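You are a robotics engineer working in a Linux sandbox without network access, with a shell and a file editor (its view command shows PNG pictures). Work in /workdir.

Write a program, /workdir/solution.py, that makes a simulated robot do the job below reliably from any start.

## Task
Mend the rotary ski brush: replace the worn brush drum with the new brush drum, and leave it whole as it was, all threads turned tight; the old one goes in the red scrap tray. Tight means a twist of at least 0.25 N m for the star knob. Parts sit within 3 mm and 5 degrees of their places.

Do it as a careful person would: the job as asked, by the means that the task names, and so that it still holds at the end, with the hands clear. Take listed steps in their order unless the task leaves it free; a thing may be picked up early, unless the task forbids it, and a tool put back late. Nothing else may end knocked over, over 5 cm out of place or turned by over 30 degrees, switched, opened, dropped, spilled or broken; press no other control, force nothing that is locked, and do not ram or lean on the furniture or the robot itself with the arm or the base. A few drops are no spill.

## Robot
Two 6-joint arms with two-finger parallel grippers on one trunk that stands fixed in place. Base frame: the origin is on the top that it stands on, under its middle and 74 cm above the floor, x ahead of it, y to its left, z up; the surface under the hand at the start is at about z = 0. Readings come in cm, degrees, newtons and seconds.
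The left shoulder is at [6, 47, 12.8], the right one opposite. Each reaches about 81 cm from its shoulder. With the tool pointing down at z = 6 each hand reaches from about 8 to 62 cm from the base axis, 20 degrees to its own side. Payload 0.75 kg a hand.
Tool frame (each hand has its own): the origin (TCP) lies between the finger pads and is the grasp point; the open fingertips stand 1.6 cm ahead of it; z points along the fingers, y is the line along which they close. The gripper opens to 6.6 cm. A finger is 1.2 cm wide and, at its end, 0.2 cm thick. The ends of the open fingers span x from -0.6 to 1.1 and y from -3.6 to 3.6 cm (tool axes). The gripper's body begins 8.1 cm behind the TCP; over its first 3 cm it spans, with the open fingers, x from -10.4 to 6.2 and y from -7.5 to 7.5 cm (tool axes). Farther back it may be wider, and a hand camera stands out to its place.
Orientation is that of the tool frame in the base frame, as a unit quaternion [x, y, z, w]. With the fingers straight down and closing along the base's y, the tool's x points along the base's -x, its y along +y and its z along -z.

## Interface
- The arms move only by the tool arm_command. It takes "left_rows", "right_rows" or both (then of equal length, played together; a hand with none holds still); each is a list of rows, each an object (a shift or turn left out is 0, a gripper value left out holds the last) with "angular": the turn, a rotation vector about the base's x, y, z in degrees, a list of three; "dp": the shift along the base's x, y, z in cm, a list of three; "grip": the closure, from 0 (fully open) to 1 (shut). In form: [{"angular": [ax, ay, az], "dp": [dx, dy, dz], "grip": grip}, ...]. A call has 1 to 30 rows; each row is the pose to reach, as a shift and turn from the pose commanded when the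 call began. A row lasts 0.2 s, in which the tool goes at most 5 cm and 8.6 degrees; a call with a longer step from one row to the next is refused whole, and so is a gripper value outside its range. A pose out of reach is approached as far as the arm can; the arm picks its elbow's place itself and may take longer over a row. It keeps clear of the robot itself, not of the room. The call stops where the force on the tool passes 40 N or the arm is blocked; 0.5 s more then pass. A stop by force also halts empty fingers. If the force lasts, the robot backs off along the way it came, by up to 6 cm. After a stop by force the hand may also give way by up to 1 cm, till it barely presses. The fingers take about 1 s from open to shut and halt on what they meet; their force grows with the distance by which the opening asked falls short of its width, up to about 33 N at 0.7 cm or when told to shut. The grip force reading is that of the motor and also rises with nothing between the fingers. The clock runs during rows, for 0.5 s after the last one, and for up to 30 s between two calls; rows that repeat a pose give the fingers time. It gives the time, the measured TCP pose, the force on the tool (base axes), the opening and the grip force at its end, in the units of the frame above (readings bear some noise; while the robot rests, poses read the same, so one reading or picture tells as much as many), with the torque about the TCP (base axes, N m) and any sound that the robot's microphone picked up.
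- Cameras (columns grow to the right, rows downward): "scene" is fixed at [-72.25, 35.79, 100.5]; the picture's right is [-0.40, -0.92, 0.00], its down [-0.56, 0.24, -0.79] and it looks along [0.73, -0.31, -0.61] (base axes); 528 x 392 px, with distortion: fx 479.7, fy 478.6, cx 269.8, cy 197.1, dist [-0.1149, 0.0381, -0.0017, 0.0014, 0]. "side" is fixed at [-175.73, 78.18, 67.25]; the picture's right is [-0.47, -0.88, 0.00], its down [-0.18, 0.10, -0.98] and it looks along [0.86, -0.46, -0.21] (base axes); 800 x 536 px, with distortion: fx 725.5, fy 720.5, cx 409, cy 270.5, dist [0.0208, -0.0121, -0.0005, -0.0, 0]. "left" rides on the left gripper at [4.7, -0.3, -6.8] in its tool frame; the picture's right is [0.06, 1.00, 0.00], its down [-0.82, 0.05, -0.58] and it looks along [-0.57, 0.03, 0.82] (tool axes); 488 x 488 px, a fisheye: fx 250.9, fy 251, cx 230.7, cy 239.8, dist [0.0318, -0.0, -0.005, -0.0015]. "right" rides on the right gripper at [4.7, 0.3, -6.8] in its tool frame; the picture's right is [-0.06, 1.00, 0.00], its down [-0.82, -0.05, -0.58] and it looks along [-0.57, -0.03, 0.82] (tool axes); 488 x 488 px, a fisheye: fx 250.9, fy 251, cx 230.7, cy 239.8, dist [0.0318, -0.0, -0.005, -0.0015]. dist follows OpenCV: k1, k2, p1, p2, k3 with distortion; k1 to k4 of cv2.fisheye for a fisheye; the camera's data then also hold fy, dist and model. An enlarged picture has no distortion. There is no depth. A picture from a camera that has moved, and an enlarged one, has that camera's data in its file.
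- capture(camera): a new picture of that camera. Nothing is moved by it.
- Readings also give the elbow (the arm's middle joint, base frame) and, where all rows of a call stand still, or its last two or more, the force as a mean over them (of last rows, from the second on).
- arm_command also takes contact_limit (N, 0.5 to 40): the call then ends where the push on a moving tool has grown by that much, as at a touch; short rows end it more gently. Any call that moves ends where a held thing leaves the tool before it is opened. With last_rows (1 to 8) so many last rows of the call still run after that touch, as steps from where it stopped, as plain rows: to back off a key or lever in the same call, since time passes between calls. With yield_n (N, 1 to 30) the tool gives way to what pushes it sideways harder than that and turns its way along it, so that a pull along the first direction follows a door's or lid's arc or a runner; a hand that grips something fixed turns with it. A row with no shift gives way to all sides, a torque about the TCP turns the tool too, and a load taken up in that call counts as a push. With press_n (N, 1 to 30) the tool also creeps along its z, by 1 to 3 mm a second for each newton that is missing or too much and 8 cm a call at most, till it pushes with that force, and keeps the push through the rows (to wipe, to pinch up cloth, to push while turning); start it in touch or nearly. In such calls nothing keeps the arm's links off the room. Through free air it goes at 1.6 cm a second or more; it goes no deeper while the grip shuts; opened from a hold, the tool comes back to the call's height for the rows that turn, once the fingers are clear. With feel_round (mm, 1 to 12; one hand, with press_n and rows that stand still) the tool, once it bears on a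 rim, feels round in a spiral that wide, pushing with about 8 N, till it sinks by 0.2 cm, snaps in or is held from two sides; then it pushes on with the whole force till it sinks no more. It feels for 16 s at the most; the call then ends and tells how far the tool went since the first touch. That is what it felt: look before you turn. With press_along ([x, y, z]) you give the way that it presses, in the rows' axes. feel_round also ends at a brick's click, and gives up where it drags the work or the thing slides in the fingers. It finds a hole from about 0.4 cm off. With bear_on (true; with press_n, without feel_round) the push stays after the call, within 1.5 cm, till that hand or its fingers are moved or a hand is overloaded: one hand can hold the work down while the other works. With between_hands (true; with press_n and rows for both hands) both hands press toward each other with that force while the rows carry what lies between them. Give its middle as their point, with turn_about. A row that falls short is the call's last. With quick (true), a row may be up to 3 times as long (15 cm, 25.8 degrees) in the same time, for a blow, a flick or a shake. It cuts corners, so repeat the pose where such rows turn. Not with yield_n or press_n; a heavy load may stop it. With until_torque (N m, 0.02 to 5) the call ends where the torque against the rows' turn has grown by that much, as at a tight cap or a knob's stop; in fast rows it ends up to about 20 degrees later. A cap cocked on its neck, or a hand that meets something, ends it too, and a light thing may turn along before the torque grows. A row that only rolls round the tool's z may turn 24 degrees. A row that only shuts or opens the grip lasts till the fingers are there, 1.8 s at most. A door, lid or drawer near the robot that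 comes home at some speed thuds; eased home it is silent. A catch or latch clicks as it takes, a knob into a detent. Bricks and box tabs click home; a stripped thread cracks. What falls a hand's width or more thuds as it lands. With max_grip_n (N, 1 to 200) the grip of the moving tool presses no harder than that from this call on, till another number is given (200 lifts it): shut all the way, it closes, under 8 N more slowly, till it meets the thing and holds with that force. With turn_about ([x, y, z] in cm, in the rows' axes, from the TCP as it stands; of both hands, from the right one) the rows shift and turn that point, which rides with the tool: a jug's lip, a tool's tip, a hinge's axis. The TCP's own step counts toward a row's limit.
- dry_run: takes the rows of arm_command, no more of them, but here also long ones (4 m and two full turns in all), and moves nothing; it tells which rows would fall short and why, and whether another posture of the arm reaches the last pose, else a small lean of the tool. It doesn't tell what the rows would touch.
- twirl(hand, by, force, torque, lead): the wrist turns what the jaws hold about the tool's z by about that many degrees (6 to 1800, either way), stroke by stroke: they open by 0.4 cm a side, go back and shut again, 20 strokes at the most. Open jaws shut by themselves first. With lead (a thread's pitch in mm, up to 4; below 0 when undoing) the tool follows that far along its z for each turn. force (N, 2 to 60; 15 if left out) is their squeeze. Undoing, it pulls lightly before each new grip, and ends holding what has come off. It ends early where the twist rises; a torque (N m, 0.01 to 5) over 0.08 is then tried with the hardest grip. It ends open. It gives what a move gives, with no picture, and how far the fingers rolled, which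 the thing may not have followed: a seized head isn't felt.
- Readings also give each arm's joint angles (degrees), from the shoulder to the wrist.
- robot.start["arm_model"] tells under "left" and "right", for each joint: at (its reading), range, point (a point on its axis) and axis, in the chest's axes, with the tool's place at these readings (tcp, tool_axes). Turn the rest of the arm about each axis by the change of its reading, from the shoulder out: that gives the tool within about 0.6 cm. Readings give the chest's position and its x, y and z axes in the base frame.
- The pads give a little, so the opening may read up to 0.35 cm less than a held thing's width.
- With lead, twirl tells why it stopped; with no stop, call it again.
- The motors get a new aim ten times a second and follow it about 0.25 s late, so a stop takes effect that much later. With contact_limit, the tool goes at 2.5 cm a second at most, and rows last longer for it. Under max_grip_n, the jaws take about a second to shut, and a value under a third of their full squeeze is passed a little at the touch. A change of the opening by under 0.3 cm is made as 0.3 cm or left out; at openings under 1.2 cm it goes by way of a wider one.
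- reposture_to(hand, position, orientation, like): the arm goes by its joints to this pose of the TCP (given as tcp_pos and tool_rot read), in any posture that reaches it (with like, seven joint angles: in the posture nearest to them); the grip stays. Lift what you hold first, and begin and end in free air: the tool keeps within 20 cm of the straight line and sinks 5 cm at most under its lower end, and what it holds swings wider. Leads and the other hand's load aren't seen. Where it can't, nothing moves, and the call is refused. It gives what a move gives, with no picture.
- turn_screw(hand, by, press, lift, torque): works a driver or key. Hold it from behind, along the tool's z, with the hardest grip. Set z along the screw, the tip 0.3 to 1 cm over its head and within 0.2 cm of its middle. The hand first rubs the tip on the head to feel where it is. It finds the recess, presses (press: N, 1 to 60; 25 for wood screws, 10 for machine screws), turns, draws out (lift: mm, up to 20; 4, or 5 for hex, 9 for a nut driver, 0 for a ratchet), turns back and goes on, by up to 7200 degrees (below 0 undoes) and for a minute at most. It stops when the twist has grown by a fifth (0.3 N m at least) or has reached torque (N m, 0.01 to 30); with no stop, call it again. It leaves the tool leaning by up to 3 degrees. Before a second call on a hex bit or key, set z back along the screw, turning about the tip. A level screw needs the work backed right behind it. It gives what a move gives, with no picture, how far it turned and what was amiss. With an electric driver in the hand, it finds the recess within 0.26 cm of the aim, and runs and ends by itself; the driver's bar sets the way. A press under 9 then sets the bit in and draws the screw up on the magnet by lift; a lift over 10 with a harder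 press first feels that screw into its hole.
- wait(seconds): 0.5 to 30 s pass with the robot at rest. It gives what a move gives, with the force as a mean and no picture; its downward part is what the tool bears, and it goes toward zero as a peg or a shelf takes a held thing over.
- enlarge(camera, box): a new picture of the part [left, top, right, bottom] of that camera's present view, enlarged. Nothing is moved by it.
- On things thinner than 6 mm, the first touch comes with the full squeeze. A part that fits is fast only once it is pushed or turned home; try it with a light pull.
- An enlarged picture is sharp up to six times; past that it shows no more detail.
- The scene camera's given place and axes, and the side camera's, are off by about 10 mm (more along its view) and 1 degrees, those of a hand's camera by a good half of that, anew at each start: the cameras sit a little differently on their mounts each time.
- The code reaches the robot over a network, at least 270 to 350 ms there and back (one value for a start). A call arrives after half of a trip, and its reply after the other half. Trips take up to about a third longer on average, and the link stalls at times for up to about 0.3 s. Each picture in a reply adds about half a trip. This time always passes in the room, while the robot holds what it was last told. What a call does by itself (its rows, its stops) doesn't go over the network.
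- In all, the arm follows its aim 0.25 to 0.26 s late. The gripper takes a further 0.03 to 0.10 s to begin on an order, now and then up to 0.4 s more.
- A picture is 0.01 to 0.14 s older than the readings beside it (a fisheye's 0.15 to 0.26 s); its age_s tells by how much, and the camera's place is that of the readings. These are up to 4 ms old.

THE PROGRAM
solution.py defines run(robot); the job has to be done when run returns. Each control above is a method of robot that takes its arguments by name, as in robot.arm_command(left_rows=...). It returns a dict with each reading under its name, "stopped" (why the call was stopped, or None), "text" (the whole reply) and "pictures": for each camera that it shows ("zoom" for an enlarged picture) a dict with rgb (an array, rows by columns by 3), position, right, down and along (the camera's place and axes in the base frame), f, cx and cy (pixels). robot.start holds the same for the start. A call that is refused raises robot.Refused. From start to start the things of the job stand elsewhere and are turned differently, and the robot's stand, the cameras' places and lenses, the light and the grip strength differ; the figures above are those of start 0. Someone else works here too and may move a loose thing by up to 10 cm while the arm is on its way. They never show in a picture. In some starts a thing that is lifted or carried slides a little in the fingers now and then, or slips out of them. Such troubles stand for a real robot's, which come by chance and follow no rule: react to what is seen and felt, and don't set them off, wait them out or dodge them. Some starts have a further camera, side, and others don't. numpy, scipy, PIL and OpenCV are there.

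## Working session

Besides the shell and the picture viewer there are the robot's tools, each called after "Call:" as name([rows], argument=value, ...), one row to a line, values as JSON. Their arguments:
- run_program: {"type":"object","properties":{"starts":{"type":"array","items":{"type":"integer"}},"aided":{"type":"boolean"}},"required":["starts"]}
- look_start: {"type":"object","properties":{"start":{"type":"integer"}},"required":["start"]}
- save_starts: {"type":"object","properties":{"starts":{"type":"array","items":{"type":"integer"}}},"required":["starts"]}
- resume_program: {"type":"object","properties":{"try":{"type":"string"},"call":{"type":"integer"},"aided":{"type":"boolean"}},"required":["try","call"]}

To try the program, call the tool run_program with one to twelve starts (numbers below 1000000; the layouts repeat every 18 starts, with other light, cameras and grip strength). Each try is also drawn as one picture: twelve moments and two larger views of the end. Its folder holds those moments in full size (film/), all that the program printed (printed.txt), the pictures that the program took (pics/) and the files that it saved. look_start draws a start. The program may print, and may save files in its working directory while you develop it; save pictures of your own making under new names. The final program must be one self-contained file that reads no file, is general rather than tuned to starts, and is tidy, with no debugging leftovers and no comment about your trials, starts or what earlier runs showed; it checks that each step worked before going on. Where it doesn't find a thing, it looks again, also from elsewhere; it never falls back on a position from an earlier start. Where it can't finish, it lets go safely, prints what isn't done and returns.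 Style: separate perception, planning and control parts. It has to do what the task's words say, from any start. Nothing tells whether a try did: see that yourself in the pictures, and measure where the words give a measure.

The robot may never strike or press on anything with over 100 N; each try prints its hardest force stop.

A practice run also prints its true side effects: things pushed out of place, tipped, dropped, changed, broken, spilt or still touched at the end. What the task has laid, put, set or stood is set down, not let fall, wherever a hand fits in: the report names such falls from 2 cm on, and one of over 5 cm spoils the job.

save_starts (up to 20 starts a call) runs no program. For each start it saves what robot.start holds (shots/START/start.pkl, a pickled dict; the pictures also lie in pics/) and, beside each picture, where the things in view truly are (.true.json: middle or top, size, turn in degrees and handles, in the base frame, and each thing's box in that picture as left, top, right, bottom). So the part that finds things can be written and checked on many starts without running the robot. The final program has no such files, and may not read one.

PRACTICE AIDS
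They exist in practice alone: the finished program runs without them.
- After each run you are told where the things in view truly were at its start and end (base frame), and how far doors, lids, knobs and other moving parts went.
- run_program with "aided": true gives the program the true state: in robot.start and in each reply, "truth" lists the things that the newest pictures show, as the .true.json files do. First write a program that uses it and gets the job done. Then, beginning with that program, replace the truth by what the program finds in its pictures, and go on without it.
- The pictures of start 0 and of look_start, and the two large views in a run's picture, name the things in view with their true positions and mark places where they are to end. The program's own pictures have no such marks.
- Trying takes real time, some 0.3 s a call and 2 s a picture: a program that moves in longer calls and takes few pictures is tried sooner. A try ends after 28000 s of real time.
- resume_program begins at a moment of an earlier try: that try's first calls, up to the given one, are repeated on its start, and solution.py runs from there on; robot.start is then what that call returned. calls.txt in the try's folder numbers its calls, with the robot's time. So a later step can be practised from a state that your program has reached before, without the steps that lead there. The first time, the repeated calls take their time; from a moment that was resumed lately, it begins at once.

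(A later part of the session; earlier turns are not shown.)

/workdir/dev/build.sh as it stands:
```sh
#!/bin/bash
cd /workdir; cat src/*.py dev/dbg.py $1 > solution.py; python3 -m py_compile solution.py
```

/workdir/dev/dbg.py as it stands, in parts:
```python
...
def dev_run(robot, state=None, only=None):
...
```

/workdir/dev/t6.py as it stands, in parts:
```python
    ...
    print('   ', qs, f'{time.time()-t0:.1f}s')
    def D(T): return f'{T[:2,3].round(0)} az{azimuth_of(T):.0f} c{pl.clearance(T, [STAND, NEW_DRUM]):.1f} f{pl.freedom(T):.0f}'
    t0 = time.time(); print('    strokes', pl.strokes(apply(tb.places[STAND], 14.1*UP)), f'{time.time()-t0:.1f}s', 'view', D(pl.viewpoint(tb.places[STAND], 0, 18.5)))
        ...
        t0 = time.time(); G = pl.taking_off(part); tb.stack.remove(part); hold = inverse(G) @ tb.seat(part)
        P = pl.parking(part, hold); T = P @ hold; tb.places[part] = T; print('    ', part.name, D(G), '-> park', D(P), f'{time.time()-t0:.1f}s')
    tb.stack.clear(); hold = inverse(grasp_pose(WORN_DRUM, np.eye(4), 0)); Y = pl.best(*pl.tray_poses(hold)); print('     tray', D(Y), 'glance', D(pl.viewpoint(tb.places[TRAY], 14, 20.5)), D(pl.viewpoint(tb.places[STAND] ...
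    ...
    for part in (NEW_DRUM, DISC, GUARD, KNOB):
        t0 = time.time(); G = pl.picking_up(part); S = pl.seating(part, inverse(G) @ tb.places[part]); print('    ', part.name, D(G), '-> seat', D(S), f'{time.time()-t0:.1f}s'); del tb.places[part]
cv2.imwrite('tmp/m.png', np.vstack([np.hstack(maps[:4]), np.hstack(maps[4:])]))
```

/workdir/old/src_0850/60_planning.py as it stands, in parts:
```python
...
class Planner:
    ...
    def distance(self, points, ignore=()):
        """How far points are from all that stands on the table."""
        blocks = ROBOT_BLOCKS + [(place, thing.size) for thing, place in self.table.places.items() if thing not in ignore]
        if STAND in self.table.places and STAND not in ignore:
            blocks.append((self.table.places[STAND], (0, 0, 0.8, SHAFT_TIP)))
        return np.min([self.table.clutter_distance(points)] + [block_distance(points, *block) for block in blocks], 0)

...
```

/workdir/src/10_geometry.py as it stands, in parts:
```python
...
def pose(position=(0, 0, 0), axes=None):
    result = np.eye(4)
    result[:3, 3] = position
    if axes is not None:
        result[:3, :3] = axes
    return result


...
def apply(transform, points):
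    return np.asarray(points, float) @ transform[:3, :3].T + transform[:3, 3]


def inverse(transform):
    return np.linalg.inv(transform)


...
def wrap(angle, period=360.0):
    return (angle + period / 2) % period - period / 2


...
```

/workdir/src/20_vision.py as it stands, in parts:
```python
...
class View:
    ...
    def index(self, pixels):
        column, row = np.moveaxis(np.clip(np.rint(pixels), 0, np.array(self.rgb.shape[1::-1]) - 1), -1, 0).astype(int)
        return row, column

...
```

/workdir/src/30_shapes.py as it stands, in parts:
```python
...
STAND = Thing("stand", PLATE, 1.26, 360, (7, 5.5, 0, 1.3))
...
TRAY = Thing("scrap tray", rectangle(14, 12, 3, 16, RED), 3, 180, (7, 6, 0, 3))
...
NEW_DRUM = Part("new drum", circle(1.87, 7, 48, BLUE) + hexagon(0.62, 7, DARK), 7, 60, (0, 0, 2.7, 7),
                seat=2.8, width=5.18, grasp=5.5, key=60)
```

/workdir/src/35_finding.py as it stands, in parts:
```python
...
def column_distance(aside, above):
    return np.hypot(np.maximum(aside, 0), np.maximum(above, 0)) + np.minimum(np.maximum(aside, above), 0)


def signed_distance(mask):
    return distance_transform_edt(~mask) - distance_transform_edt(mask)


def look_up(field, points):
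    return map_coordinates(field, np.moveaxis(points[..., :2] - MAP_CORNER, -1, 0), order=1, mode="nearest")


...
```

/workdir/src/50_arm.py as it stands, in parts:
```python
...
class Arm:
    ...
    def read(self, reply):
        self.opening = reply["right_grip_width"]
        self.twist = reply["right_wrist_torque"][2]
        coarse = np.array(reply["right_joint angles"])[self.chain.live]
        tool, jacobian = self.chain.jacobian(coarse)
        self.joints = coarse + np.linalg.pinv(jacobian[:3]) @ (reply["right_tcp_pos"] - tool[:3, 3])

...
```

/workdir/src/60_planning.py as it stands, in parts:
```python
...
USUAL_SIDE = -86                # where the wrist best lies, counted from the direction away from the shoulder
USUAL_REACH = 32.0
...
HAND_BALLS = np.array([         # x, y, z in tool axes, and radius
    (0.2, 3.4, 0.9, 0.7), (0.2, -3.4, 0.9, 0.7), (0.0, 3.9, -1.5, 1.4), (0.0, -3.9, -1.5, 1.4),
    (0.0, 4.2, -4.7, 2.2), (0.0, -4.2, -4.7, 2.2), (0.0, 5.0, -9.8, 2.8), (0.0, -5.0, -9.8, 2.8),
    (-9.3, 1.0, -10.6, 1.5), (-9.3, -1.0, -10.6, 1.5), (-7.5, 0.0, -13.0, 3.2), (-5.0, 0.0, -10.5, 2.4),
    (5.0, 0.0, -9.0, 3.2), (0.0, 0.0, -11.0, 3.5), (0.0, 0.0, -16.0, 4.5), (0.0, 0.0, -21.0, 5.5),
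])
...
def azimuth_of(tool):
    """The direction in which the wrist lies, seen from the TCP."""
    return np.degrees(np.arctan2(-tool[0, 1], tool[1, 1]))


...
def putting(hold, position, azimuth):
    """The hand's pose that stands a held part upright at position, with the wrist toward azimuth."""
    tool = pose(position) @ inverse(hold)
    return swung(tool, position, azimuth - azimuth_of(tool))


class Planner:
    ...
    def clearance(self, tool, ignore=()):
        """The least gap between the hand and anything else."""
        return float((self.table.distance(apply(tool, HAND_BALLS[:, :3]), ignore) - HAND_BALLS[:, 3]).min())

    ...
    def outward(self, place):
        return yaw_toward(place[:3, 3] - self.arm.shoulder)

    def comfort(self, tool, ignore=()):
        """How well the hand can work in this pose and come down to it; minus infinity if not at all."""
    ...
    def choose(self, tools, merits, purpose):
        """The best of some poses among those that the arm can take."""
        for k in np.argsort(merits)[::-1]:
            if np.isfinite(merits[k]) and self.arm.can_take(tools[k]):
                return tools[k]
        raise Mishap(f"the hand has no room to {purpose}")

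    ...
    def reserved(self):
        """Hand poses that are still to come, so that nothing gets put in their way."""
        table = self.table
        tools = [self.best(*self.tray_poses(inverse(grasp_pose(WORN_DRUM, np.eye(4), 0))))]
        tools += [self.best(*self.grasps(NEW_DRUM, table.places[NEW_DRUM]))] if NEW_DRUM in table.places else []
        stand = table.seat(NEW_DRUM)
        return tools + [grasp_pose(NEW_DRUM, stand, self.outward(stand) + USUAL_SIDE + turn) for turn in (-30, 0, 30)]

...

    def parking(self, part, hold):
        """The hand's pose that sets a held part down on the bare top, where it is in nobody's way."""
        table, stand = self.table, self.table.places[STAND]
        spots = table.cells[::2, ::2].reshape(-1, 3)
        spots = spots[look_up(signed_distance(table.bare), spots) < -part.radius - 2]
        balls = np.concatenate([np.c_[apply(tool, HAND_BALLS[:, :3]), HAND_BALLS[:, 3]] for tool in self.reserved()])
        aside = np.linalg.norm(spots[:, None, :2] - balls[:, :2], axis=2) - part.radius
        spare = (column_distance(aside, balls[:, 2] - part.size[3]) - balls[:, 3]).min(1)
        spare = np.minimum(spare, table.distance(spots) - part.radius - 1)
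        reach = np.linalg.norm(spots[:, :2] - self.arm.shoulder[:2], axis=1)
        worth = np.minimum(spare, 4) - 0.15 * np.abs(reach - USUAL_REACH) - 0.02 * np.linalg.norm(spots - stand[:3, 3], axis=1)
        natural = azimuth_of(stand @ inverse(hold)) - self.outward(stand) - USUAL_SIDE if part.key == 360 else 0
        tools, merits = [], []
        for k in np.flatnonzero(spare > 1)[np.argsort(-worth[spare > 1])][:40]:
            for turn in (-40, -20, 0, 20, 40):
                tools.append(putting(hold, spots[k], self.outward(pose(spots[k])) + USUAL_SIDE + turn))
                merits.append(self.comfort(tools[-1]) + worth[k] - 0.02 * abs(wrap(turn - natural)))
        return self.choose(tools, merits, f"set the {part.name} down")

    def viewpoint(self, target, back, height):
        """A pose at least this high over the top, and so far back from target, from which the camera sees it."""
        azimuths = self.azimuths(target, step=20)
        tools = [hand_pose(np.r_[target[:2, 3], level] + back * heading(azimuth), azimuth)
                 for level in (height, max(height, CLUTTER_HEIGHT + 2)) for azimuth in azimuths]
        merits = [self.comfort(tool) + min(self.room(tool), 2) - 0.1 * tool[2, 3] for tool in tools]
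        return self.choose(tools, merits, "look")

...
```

View /workdir/tmp/m.png

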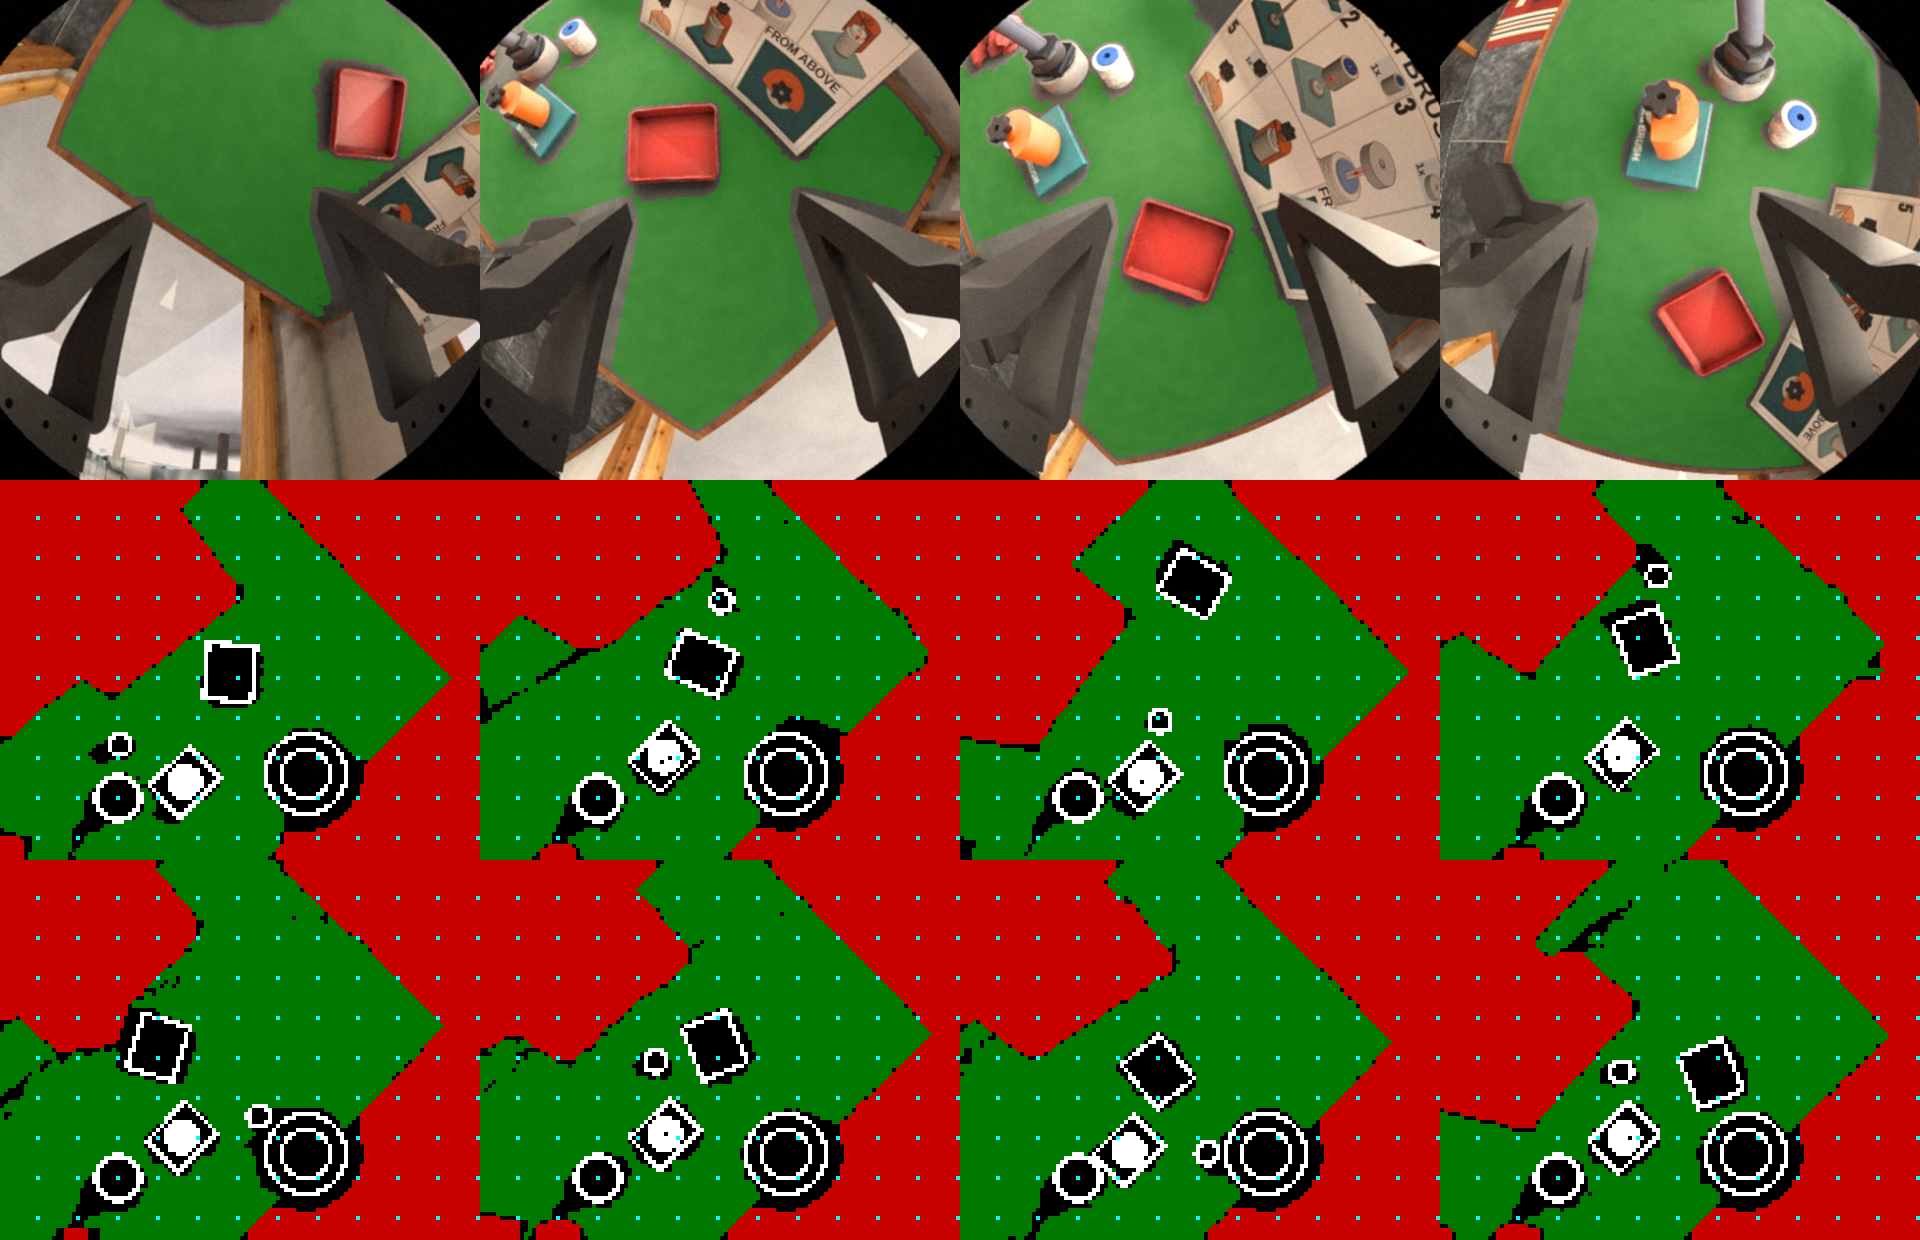

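```bash
cd /workdir && python3 - <<'E'
s = open('src/60_planning.py').read()
a = s.index("    def parking(self"); b = s.index("    def viewpoint(self")
s = s[:a] + '''    def free_spots(self, part):
        """Points on the bare top where a part is in nobody's way, and the merit of each."""
        table = self.table
        spots = table.cells[::2, ::2].reshape(-1, 3)
        spots = spots[look_up(signed_distance(table.bare), spots) < -part.radius - 2]
        hands = np.concatenate([np.c_[apply(tool, HAND_BALLS[:, :3]), HAND_BALLS[:, 3]] for tool in self.reserved()])
        aside = np.linalg.norm(spots[:, None, :2] - hands[:, :2], axis=2) - part.radius
        spare = (column_distance(aside, hands[:, 2] - part.size[3]) - hands[:, 3]).min(1)
        spare = np.minimum(spare, table.distance(spots) - part.radius - 1)
        reach = np.linalg.norm(spots - self.arm.shoulder * (1, 1, 0), axis=1)
        way = np.linalg.norm(spots - table.places[STAND][:3, 3], axis=1)
        merits = np.minimum(spare, 4) - 0.15 * np.abs(reach - USUAL_REACH) - 0.02 * way
        return spots[spare > 1], merits[spare > 1]

    def parking(self, part, hold):
        """The hand's pose that sets a held part down out of the way, turned so that it is easy to fit again."""
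        stand = self.table.places[STAND]
        natural = azimuth_of(stand @ inverse(hold)) - self.outward(stand) if part.key == 360 else USUAL_SIDE
        options = []
        for spot, merit in zip(*self.free_spots(part)):
            for side in USUAL_SIDE + np.arange(-40, 41, 20):
                options.append((putting(hold, spot, self.outward(pose(spot)) + side), merit - 0.02 * abs(wrap(side - natural))))
        options.sort(key=lambda option: -option[1] - min(self.clearance(option[0]), 4))
        return self.choose([tool for tool, _ in options[:60]], [self.comfort(tool) + merit for tool, merit in options[:60]],
                           f"set the {part.name} down")

''' + s[b:]
open('src/60_planning.py','w').write(s)
s = open('dev/t6.py').read()
s = s.replace("pl.clearance(T, [STAND, NEW_DRUM])", "pl.clearance(T, [STAND, part, TRAY])").replace("    def D(T)", "    part = NEW_DRUM\n    def D(T)").replace("print('    ', part.name, D(G), '-> park'", "print('    ', part.name, '-> park'").replace("f'{time.time()-t0:.1f}s'); del", "f'{time.time()-t0:.1f}s'); del")
open('dev/t6.py','w').write(s)
E
python3 dev/t6.py 2>&1 | grep -v "^    \[\[" | cut -c1-130
```

```text
18 joints 0.18 {'stand': (array([  4.06, -16.67]), -46), 'new drum': (array([13.31, -0.62]), 20), 'scrap tray': (array([ 31.39, -2
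    strokes (np.float64(-15.000000000000014), 42) 0.1s view [  4. -17.] az-20 c7.8 f9
     star knob -> park [ 37. -42.] az-77 c7.1 f51 2.1s
     dust guard -> park [ 37. -55.] az-119 c6.2 f37 2.0s
     clamp disc -> park [ 49. -39.] az-94 c3.9 f42 2.4s
     tray [ 31. -28.] az-50 c4.0 f52 glance [ 34. -42.] az-80 c11.5 f32 [ 17. -21.] az-20 c9.3 f29
     new drum [13. -1.] az-60 c3.6 f8 -> seat [  4. -17.] az-6 c7.1 f8 0.6s
     clamp disc [ 49. -39.] az-90 c3.1 f40 -> seat [  5. -17.] az-16 c8.0 f10 0.3s
     dust guard [ 37. -55.] az-115 c5.5 f37 -> seat [  5. -17.] az-6 c7.6 f9 0.3s
     star knob [ 37. -42.] az-53 c5.2 f46 -> seat [  4. -17.] az-16 c7.7 f9 0.1s
20 joints 0.05 {'stand': (array([ 10.31, -16.57]), -46), 'new drum': (array([ 49.13, -30.84]), 50), 'scrap tray': (array([ 33.71, 
    strokes (np.float64(-4.999999999999986), 42) 0.1s view [ 10. -17.] az-0 c10.1 f15
     star knob -> park [ 37. -42.] az-77 c9.8 f51 2.5s
     dust guard -> park [ 39. -55.] az-98 c5.1 f42 2.4s
     clamp disc -> park [14. -0.] az-4 c4.1 f11 3.0s
     tray [ 34. -26.] az-60 c4.3 f56 glance [ 36. -40.] az-80 c11.5 f35 [ 21. -26.] az-40 c14.2 f34
     new drum [ 49. -31.] az-80 c4.2 f40 -> seat [ 10. -17.] az4 c9.9 f15 0.7s
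     clamp disc [14. -0.] az-10 c4.6 f11 -> seat [ 11. -17.] az-6 c10.6 f18 0.7s
     dust guard [ 39. -55.] az-94 c5.0 f42 -> seat [ 11. -17.] az-6 c10.8 f19 0.5s
     star knob [ 37. -42.] az-63 c10.0 f47 -> seat [ 10. -17.] az-6 c10.2 f17 0.2s
22 joints 0.08 {'stand': (array([  5.22, -16.7 ]), -46), 'new drum': (array([ 19.13, -20.5 ]), 25), 'scrap tray': (array([ 53.44, 
    strokes (np.float64(-15.000000000000014), 42) 0.1s view [  5. -17.] az-20 c8.2 f11
     star knob -> park [ 33. -32.] az-57 c13.2 f52 3.0s
     dust guard -> park [ 37. -45.] az-80 c6.5 f42 3.0s
     clamp disc -> park [ 35. -57.] az-103 c3.4 f35 3.7s
     tray [ 53. -29.] az-70 c4.6 f30 glance [ 51. -43.] az-100 c4.1 f37 [ 18. -21.] az-20 c12.3 f25
     new drum [ 19. -20.] az-25 c4.1 f36 -> seat [  5. -17.] az24 c4.8 f4 1.0s
     clamp disc [ 34. -56.] az-169 c4.1 f24 -> seat [  6. -17.] az-6 c7.9 f10 0.4s
     dust guard [ 37. -45.] az-86 c7.2 f45 -> seat [  6. -17.] az-6 c8.1 f11 0.6s
     star knob [ 33. -32.] az-93 c11.9 f39 -> seat [  5. -17.] az-6 c7.6 f9 0.2s
24 joints 0.14 {'stand': (array([ 10.88, -16.18]), -46), 'new drum': (array([ 55.53, -25.01]), 15), 'scrap tray': (array([ 38.89, 
    strokes (np.float64(-9.999999999999972), 42) 0.2s view [ 11. -16.] az-0 c10.1 f12
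     star knob -> park [ 37. -38.] az-70 c13.7 f50 4.0s
     dust guard -> park [ 37. -53.] az-95 c4.1 f43 3.1s
     clamp disc -> park [20. -6.] az-14 c5.1 f21 3.7s
     tray [ 39. -22.] az-50 c5.6 f43 glance [ 46. -34.] az-60 c11.2 f21 [ 22. -25.] az-40 c14.8 f32
     new drum [ 56. -25.] az-115 c5.3 f42 -> seat [ 11. -16.] az4 c9.7 f16 0.9s
     clamp disc [20. -6.] az-9 c4.1 f21 -> seat [ 11. -16.] az-6 c10.7 f19 0.5s
     dust guard [ 37. -53.] az-91 c4.9 f42 -> seat [ 12. -16.] az-6 c10.9 f19 0.5s
     star knob [ 37. -38.] az-55 c12.3 f46 -> seat [ 11. -16.] az-6 c10.3 f18 0.2s
25 joints 0.16 {'stand': (array([ 10.27, -15.9 ]), -45), 'new drum': (array([ 15.43, -35.21]), 46), 'scrap tray': (array([ 32.68, 
    strokes (np.float64(-10.000000000000014), 42) 0.2s view [ 10. -16.] az-0 c9.5 f13
     star knob -> park [ 27. -24.] az-38 c8.0 f51 3.9s
     dust guard -> park [ 35. -35.] az-62 c11.9 f45 3.1s
     clamp disc -> park [ 37. -47.] az-84 c7.7 f51 3.5s
     tray [ 33. -10.] az-50 c4.9 f39 glance [ 40. -22.] az-60 c9.8 f35 [ 23. -21.] az-20 c12.0 f24
     new drum [ 15. -35.] az-34 c1.9 f30 -> seat [ 10. -16.] az-5 c7.4 f16 0.8s
     clamp disc [ 37. -47.] az-89 c7.4 f52 -> seat [ 11. -16.] az-5 c10.0 f17 0.4s
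     dust guard [ 35. -35.] az-56 c12.2 f42 -> seat [ 11. -16.] az-5 c10.2 f18 0.5s
     star knob [ 27. -24.] az-83 c11.6 f35 -> seat [ 10. -16.] az-5 c9.6 f16 0.1s
30 joints 0.09 {'stand': (array([ 10.95, -16.82]), -47), 'new drum': (array([ 29.17, -14.33]), 40), 'scrap tray': (array([ 33.08, 
    strokes (np.float64(-10.000000000000014), 42) 0.1s view [ 11. -17.] az-0 c10.7 f13
     star knob -> park [ 37. -42.] az-77 c12.1 f51 2.2s
     dust guard -> park [ 37. -55.] az-99 c4.2 f40 1.7s
     clamp disc -> park [ 49. -39.] az-74 c5.2 f34 1.9s
     tray [ 33. -29.] az-50 c4.3 f50 glance [ 36. -43.] az-80 c11.5 f31 [ 22. -26.] az-40 c14.3 f32
     new drum [ 29. -14.] az-30 c3.0 f39 -> seat [ 11. -17.] az-57 c11.4 f20 0.5s
     clamp disc [ 49. -39.] az-71 c5.2 f33 -> seat [ 12. -17.] az-7 c11.3 f19 0.3s
     dust guard [ 37. -55.] az-95 c4.8 f41 -> seat [ 12. -17.] az-7 c11.5 f20 0.3s
     star knob [ 37. -42.] az-53 c10.1 f45 -> seat [ 11. -17.] az-7 c10.8 f18 0.1s
34 joints 0.18 {'stand': (array([  6.83, -12.72]), -45), 'new drum': (array([  6.2 , -32.27]), 55), 'scrap tray': (array([ 26.6, -
    strokes (np.float64(-14.999999999999986), 42) 0.1s view [  7. -13.] az-20 c5.6 f10
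     star knob -> park [ 35. -34.] az-62 c12.0 f50 2.4s
     dust guard -> park [ 37. -47.] az-84 c4.0 f45 1.6s
     clamp disc -> park [ 47. -31.] az-63 c4.7 f33 1.8s
     tray [ 27. -20.] az-30 c5.6 f44 glance [ 34. -32.] az-60 c11.5 f31 [ 20. -18.] az-20 c11.4 f29
     new drum [  6. -32.] az5 c1.6 f26 -> seat [  7. -13.] az-35 c6.3 f10 0.3s
     clamp disc [ 47. -31.] az-69 c4.2 f35 -> seat [  7. -13.] az-5 c5.4 f10 0.2s
     dust guard [ 37. -47.] az-89 c5.0 f48 -> seat [  8. -13.] az-5 c5.6 f10 0.3s
     star knob [ 35. -34.] az-37 c11.0 f44 -> seat [  7. -13.] az-15 c5.4 f10 0.1s
35 joints 0.09 {'stand': (array([ 10.11, -16.53]), -46), 'new drum': (array([ 26.65, -15.79]), 15), 'scrap tray': (array([ 26.16, 
    strokes (np.float64(-30.000000000000014), 42) 0.2s view [ 10. -17.] az-0 c7.9 f16
     star knob -> park [ 37. -54.] az-99 c4.9 f41 3.2s
     dust guard -> park [ 41. -33.] az-63 c10.9 f46 2.4s
     clamp disc -> park [ 45. -43.] az-79 c4.8 f41 2.8s
     tray [ 26. -38.] az-60 c4.6 f42 glance [ 29. -52.] az-80 c5.2 f23 [ 21. -26.] az-40 c10.4 f35
     new drum [ 27. -16.] az-115 c5.2 f24 -> seat [ 10. -17.] az-56 c11.2 f17 0.3s
     clamp disc [ 45. -43.] az-75 c5.0 f39 -> seat [ 11. -17.] az-6 c4.8 f18 0.2s
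     dust guard [ 41. -33.] az-59 c10.7 f43 -> seat [ 11. -17.] az-6 c4.7 f18 0.3s
     star knob [ 37. -54.] az-85 c4.1 f44 -> seat [ 10. -17.] az-6 c5.2 f17 0.1s
```

```bash
cd /workdir && cat > dev/main.py <<'E'
def run(robot): dev_run(robot)
E
dev/build.sh dev/main.py
```

```text
(no output)
```

Call:
run_program(starts=[36,39,41], aided=true)

```text
start 36: the program ran to its end; ended at 594 s after 316 calls; force stops 0; side effects: none; picture: runs/027_start36/film.png
truly, at the start (base frame, cm): new brush drum middle [12.2, 0.0, 3.5], turned -148.0 degrees; clamp disc middle [3.5, -16.3, 10.4], turned -45.0 degrees; dust guard middle [4.4, -15.4, 7.8], turned -45.0 degrees; star knob middle [3.5, -16.3, 13.5], turned -45.0 degrees; worn brush drum middle [3.5, -16.3, 6.3], turned -45.0 degrees; scrap top [31.1, -26.8, 0.4], turned 177.0 degrees; red scrap tray middle [31.1, -26.8, 1.5], turned 177.0 degrees; leaflet middle [45.2, -7.3, 13.3], turned -51.0 degrees; brush stand middle [3.5, -16.3, 6.6], turned -45.0 degrees
truly, at the end (base frame, cm): new brush drum middle [3.5, -16.2, 6.3], turned -105.0 degrees; clamp disc middle [3.5, -16.2, 10.4], turned -44.0 degrees; dust guard middle [37.7, -54.2, 4.6], turned -152.0 degrees; star knob middle [37.3, -41.0, 1.2], turned -75.0 degrees; worn brush drum middle [31.0, -27.4, 3.9], turned -75.0 degrees; scrap top [31.1, -26.8, 0.4], turned 177.0 degrees; red scrap tray middle [31.1, -26.8, 1.5], turned 177.0 degrees; leaflet middle [45.2, -7.3, 13.3], turned -51.0 degrees
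Trouble: the clamp disc is not in its seat
Trouble: the hand has no room to pick up the clamp disc
Trouble: the hand has no room to pick up the clamp disc
Trouble: the hand has no room to pick up the clamp disc
Trouble: the hand has no room to pick up the clamp disc
NOT DONE fit the clamp disc
gave up 316 594.2

start 39: the program ran to its end; ended at 561 s after 322 calls; force stops 0; side effects: none; picture: runs/027_start39/film.png
truly, at the start (base frame, cm): new brush drum middle [16.2, -36.3, 3.5], turned 112.0 degrees; clamp disc middle [3.5, -16.3, 10.4], turned -45.0 degrees; dust guard middle [4.4, -15.4, 7.8], turned -45.0 degrees; star knob middle [3.5, -16.3, 13.5], turned -45.0 degrees; worn brush drum middle [3.5, -16.3, 6.3], turned -45.0 degrees; scrap top [24.4, -24.6, 0.4], turned 66.0 degrees; red scrap tray middle [24.4, -24.6, 1.5], turned 66.0 degrees
truly, at the end (base frame, cm): new brush drum middle [3.6, -16.2, 6.3], turned 74.0 degrees; clamp disc middle [3.5, -16.2, 10.4], turned -44.0 degrees; dust guard middle [38.4, -55.7, 4.6], turned -150.0 degrees; star knob middle [37.6, -38.3, 1.2], turned -70.0 degrees; worn brush drum middle [24.6, -24.8, 3.9], turned -65.0 degrees; scrap top [24.4, -24.6, 0.4], turned 66.0 degrees; red scrap tray middle [24.4, -24.6, 1.5], turned 66.0 degrees; leaflet middle [41.3, -4.0, 13.3], turned -38.0 degrees
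Trouble: the clamp disc is not in its seat
Trouble: the hand has no room to pick up the clamp disc
Trouble: the hand has no room to pick up the clamp disc
Trouble: the hand has no room to pick up the clamp disc
Trouble: the hand has no room to pick up the clamp disc
NOT DONE fit the clamp disc
gave up 322 560.4

start 41: the program ran to its end; ended at 673 s after 380 calls; force stops 0; side effects: none; picture: runs/027_start41/film.png
truly, at the start (base frame, cm): new brush drum middle [25.4, -36.1, 3.5], turned 178.0 degrees; clamp disc middle [10.6, -16.3, 10.4], turned -45.0 degrees; dust guard middle [11.5, -15.4, 7.8], turned -45.0 degrees; star knob middle [10.6, -16.3, 13.5], turned -45.0 degrees; worn brush drum middle [10.6, -16.3, 6.3], turned -45.0 degrees; scrap top [32.5, -18.4, 0.4], turned 20.0 degrees; red scrap tray middle [32.5, -18.4, 1.5], turned 20.0 degrees
truly, at the end (base frame, cm): new brush drum middle [10.6, -16.2, 6.3], turned -105.0 degrees; clamp disc middle [10.6, -16.2, 10.4], turned -47.0 degrees; dust guard middle [44.2, -52.1, 4.6], turned -145.0 degrees; star knob middle [37.3, -37.1, 1.2], turned 173.0 degrees; worn brush drum middle [32.3, -17.5, 3.9], turned -86.0 degrees; scrap top [32.5, -18.4, 0.4], turned 20.0 degrees; red scrap tray middle [32.5, -18.4, 1.5], turned 20.0 degrees
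Trouble: the worn drum is not seen on the shaft
Trouble: the stand has been moved
Trouble: the stand has been moved
Trouble: the clamp disc is not in its seat
Trouble: the hand has no room to pick up the clamp disc
Trouble: the hand has no room to pick up the clamp disc
Trouble: the hand has no room to pick up the clamp disc
Trouble: the hand has no room to pick up the clamp disc
NOT DONE fit the clamp disc
gave up 380 673.0
```

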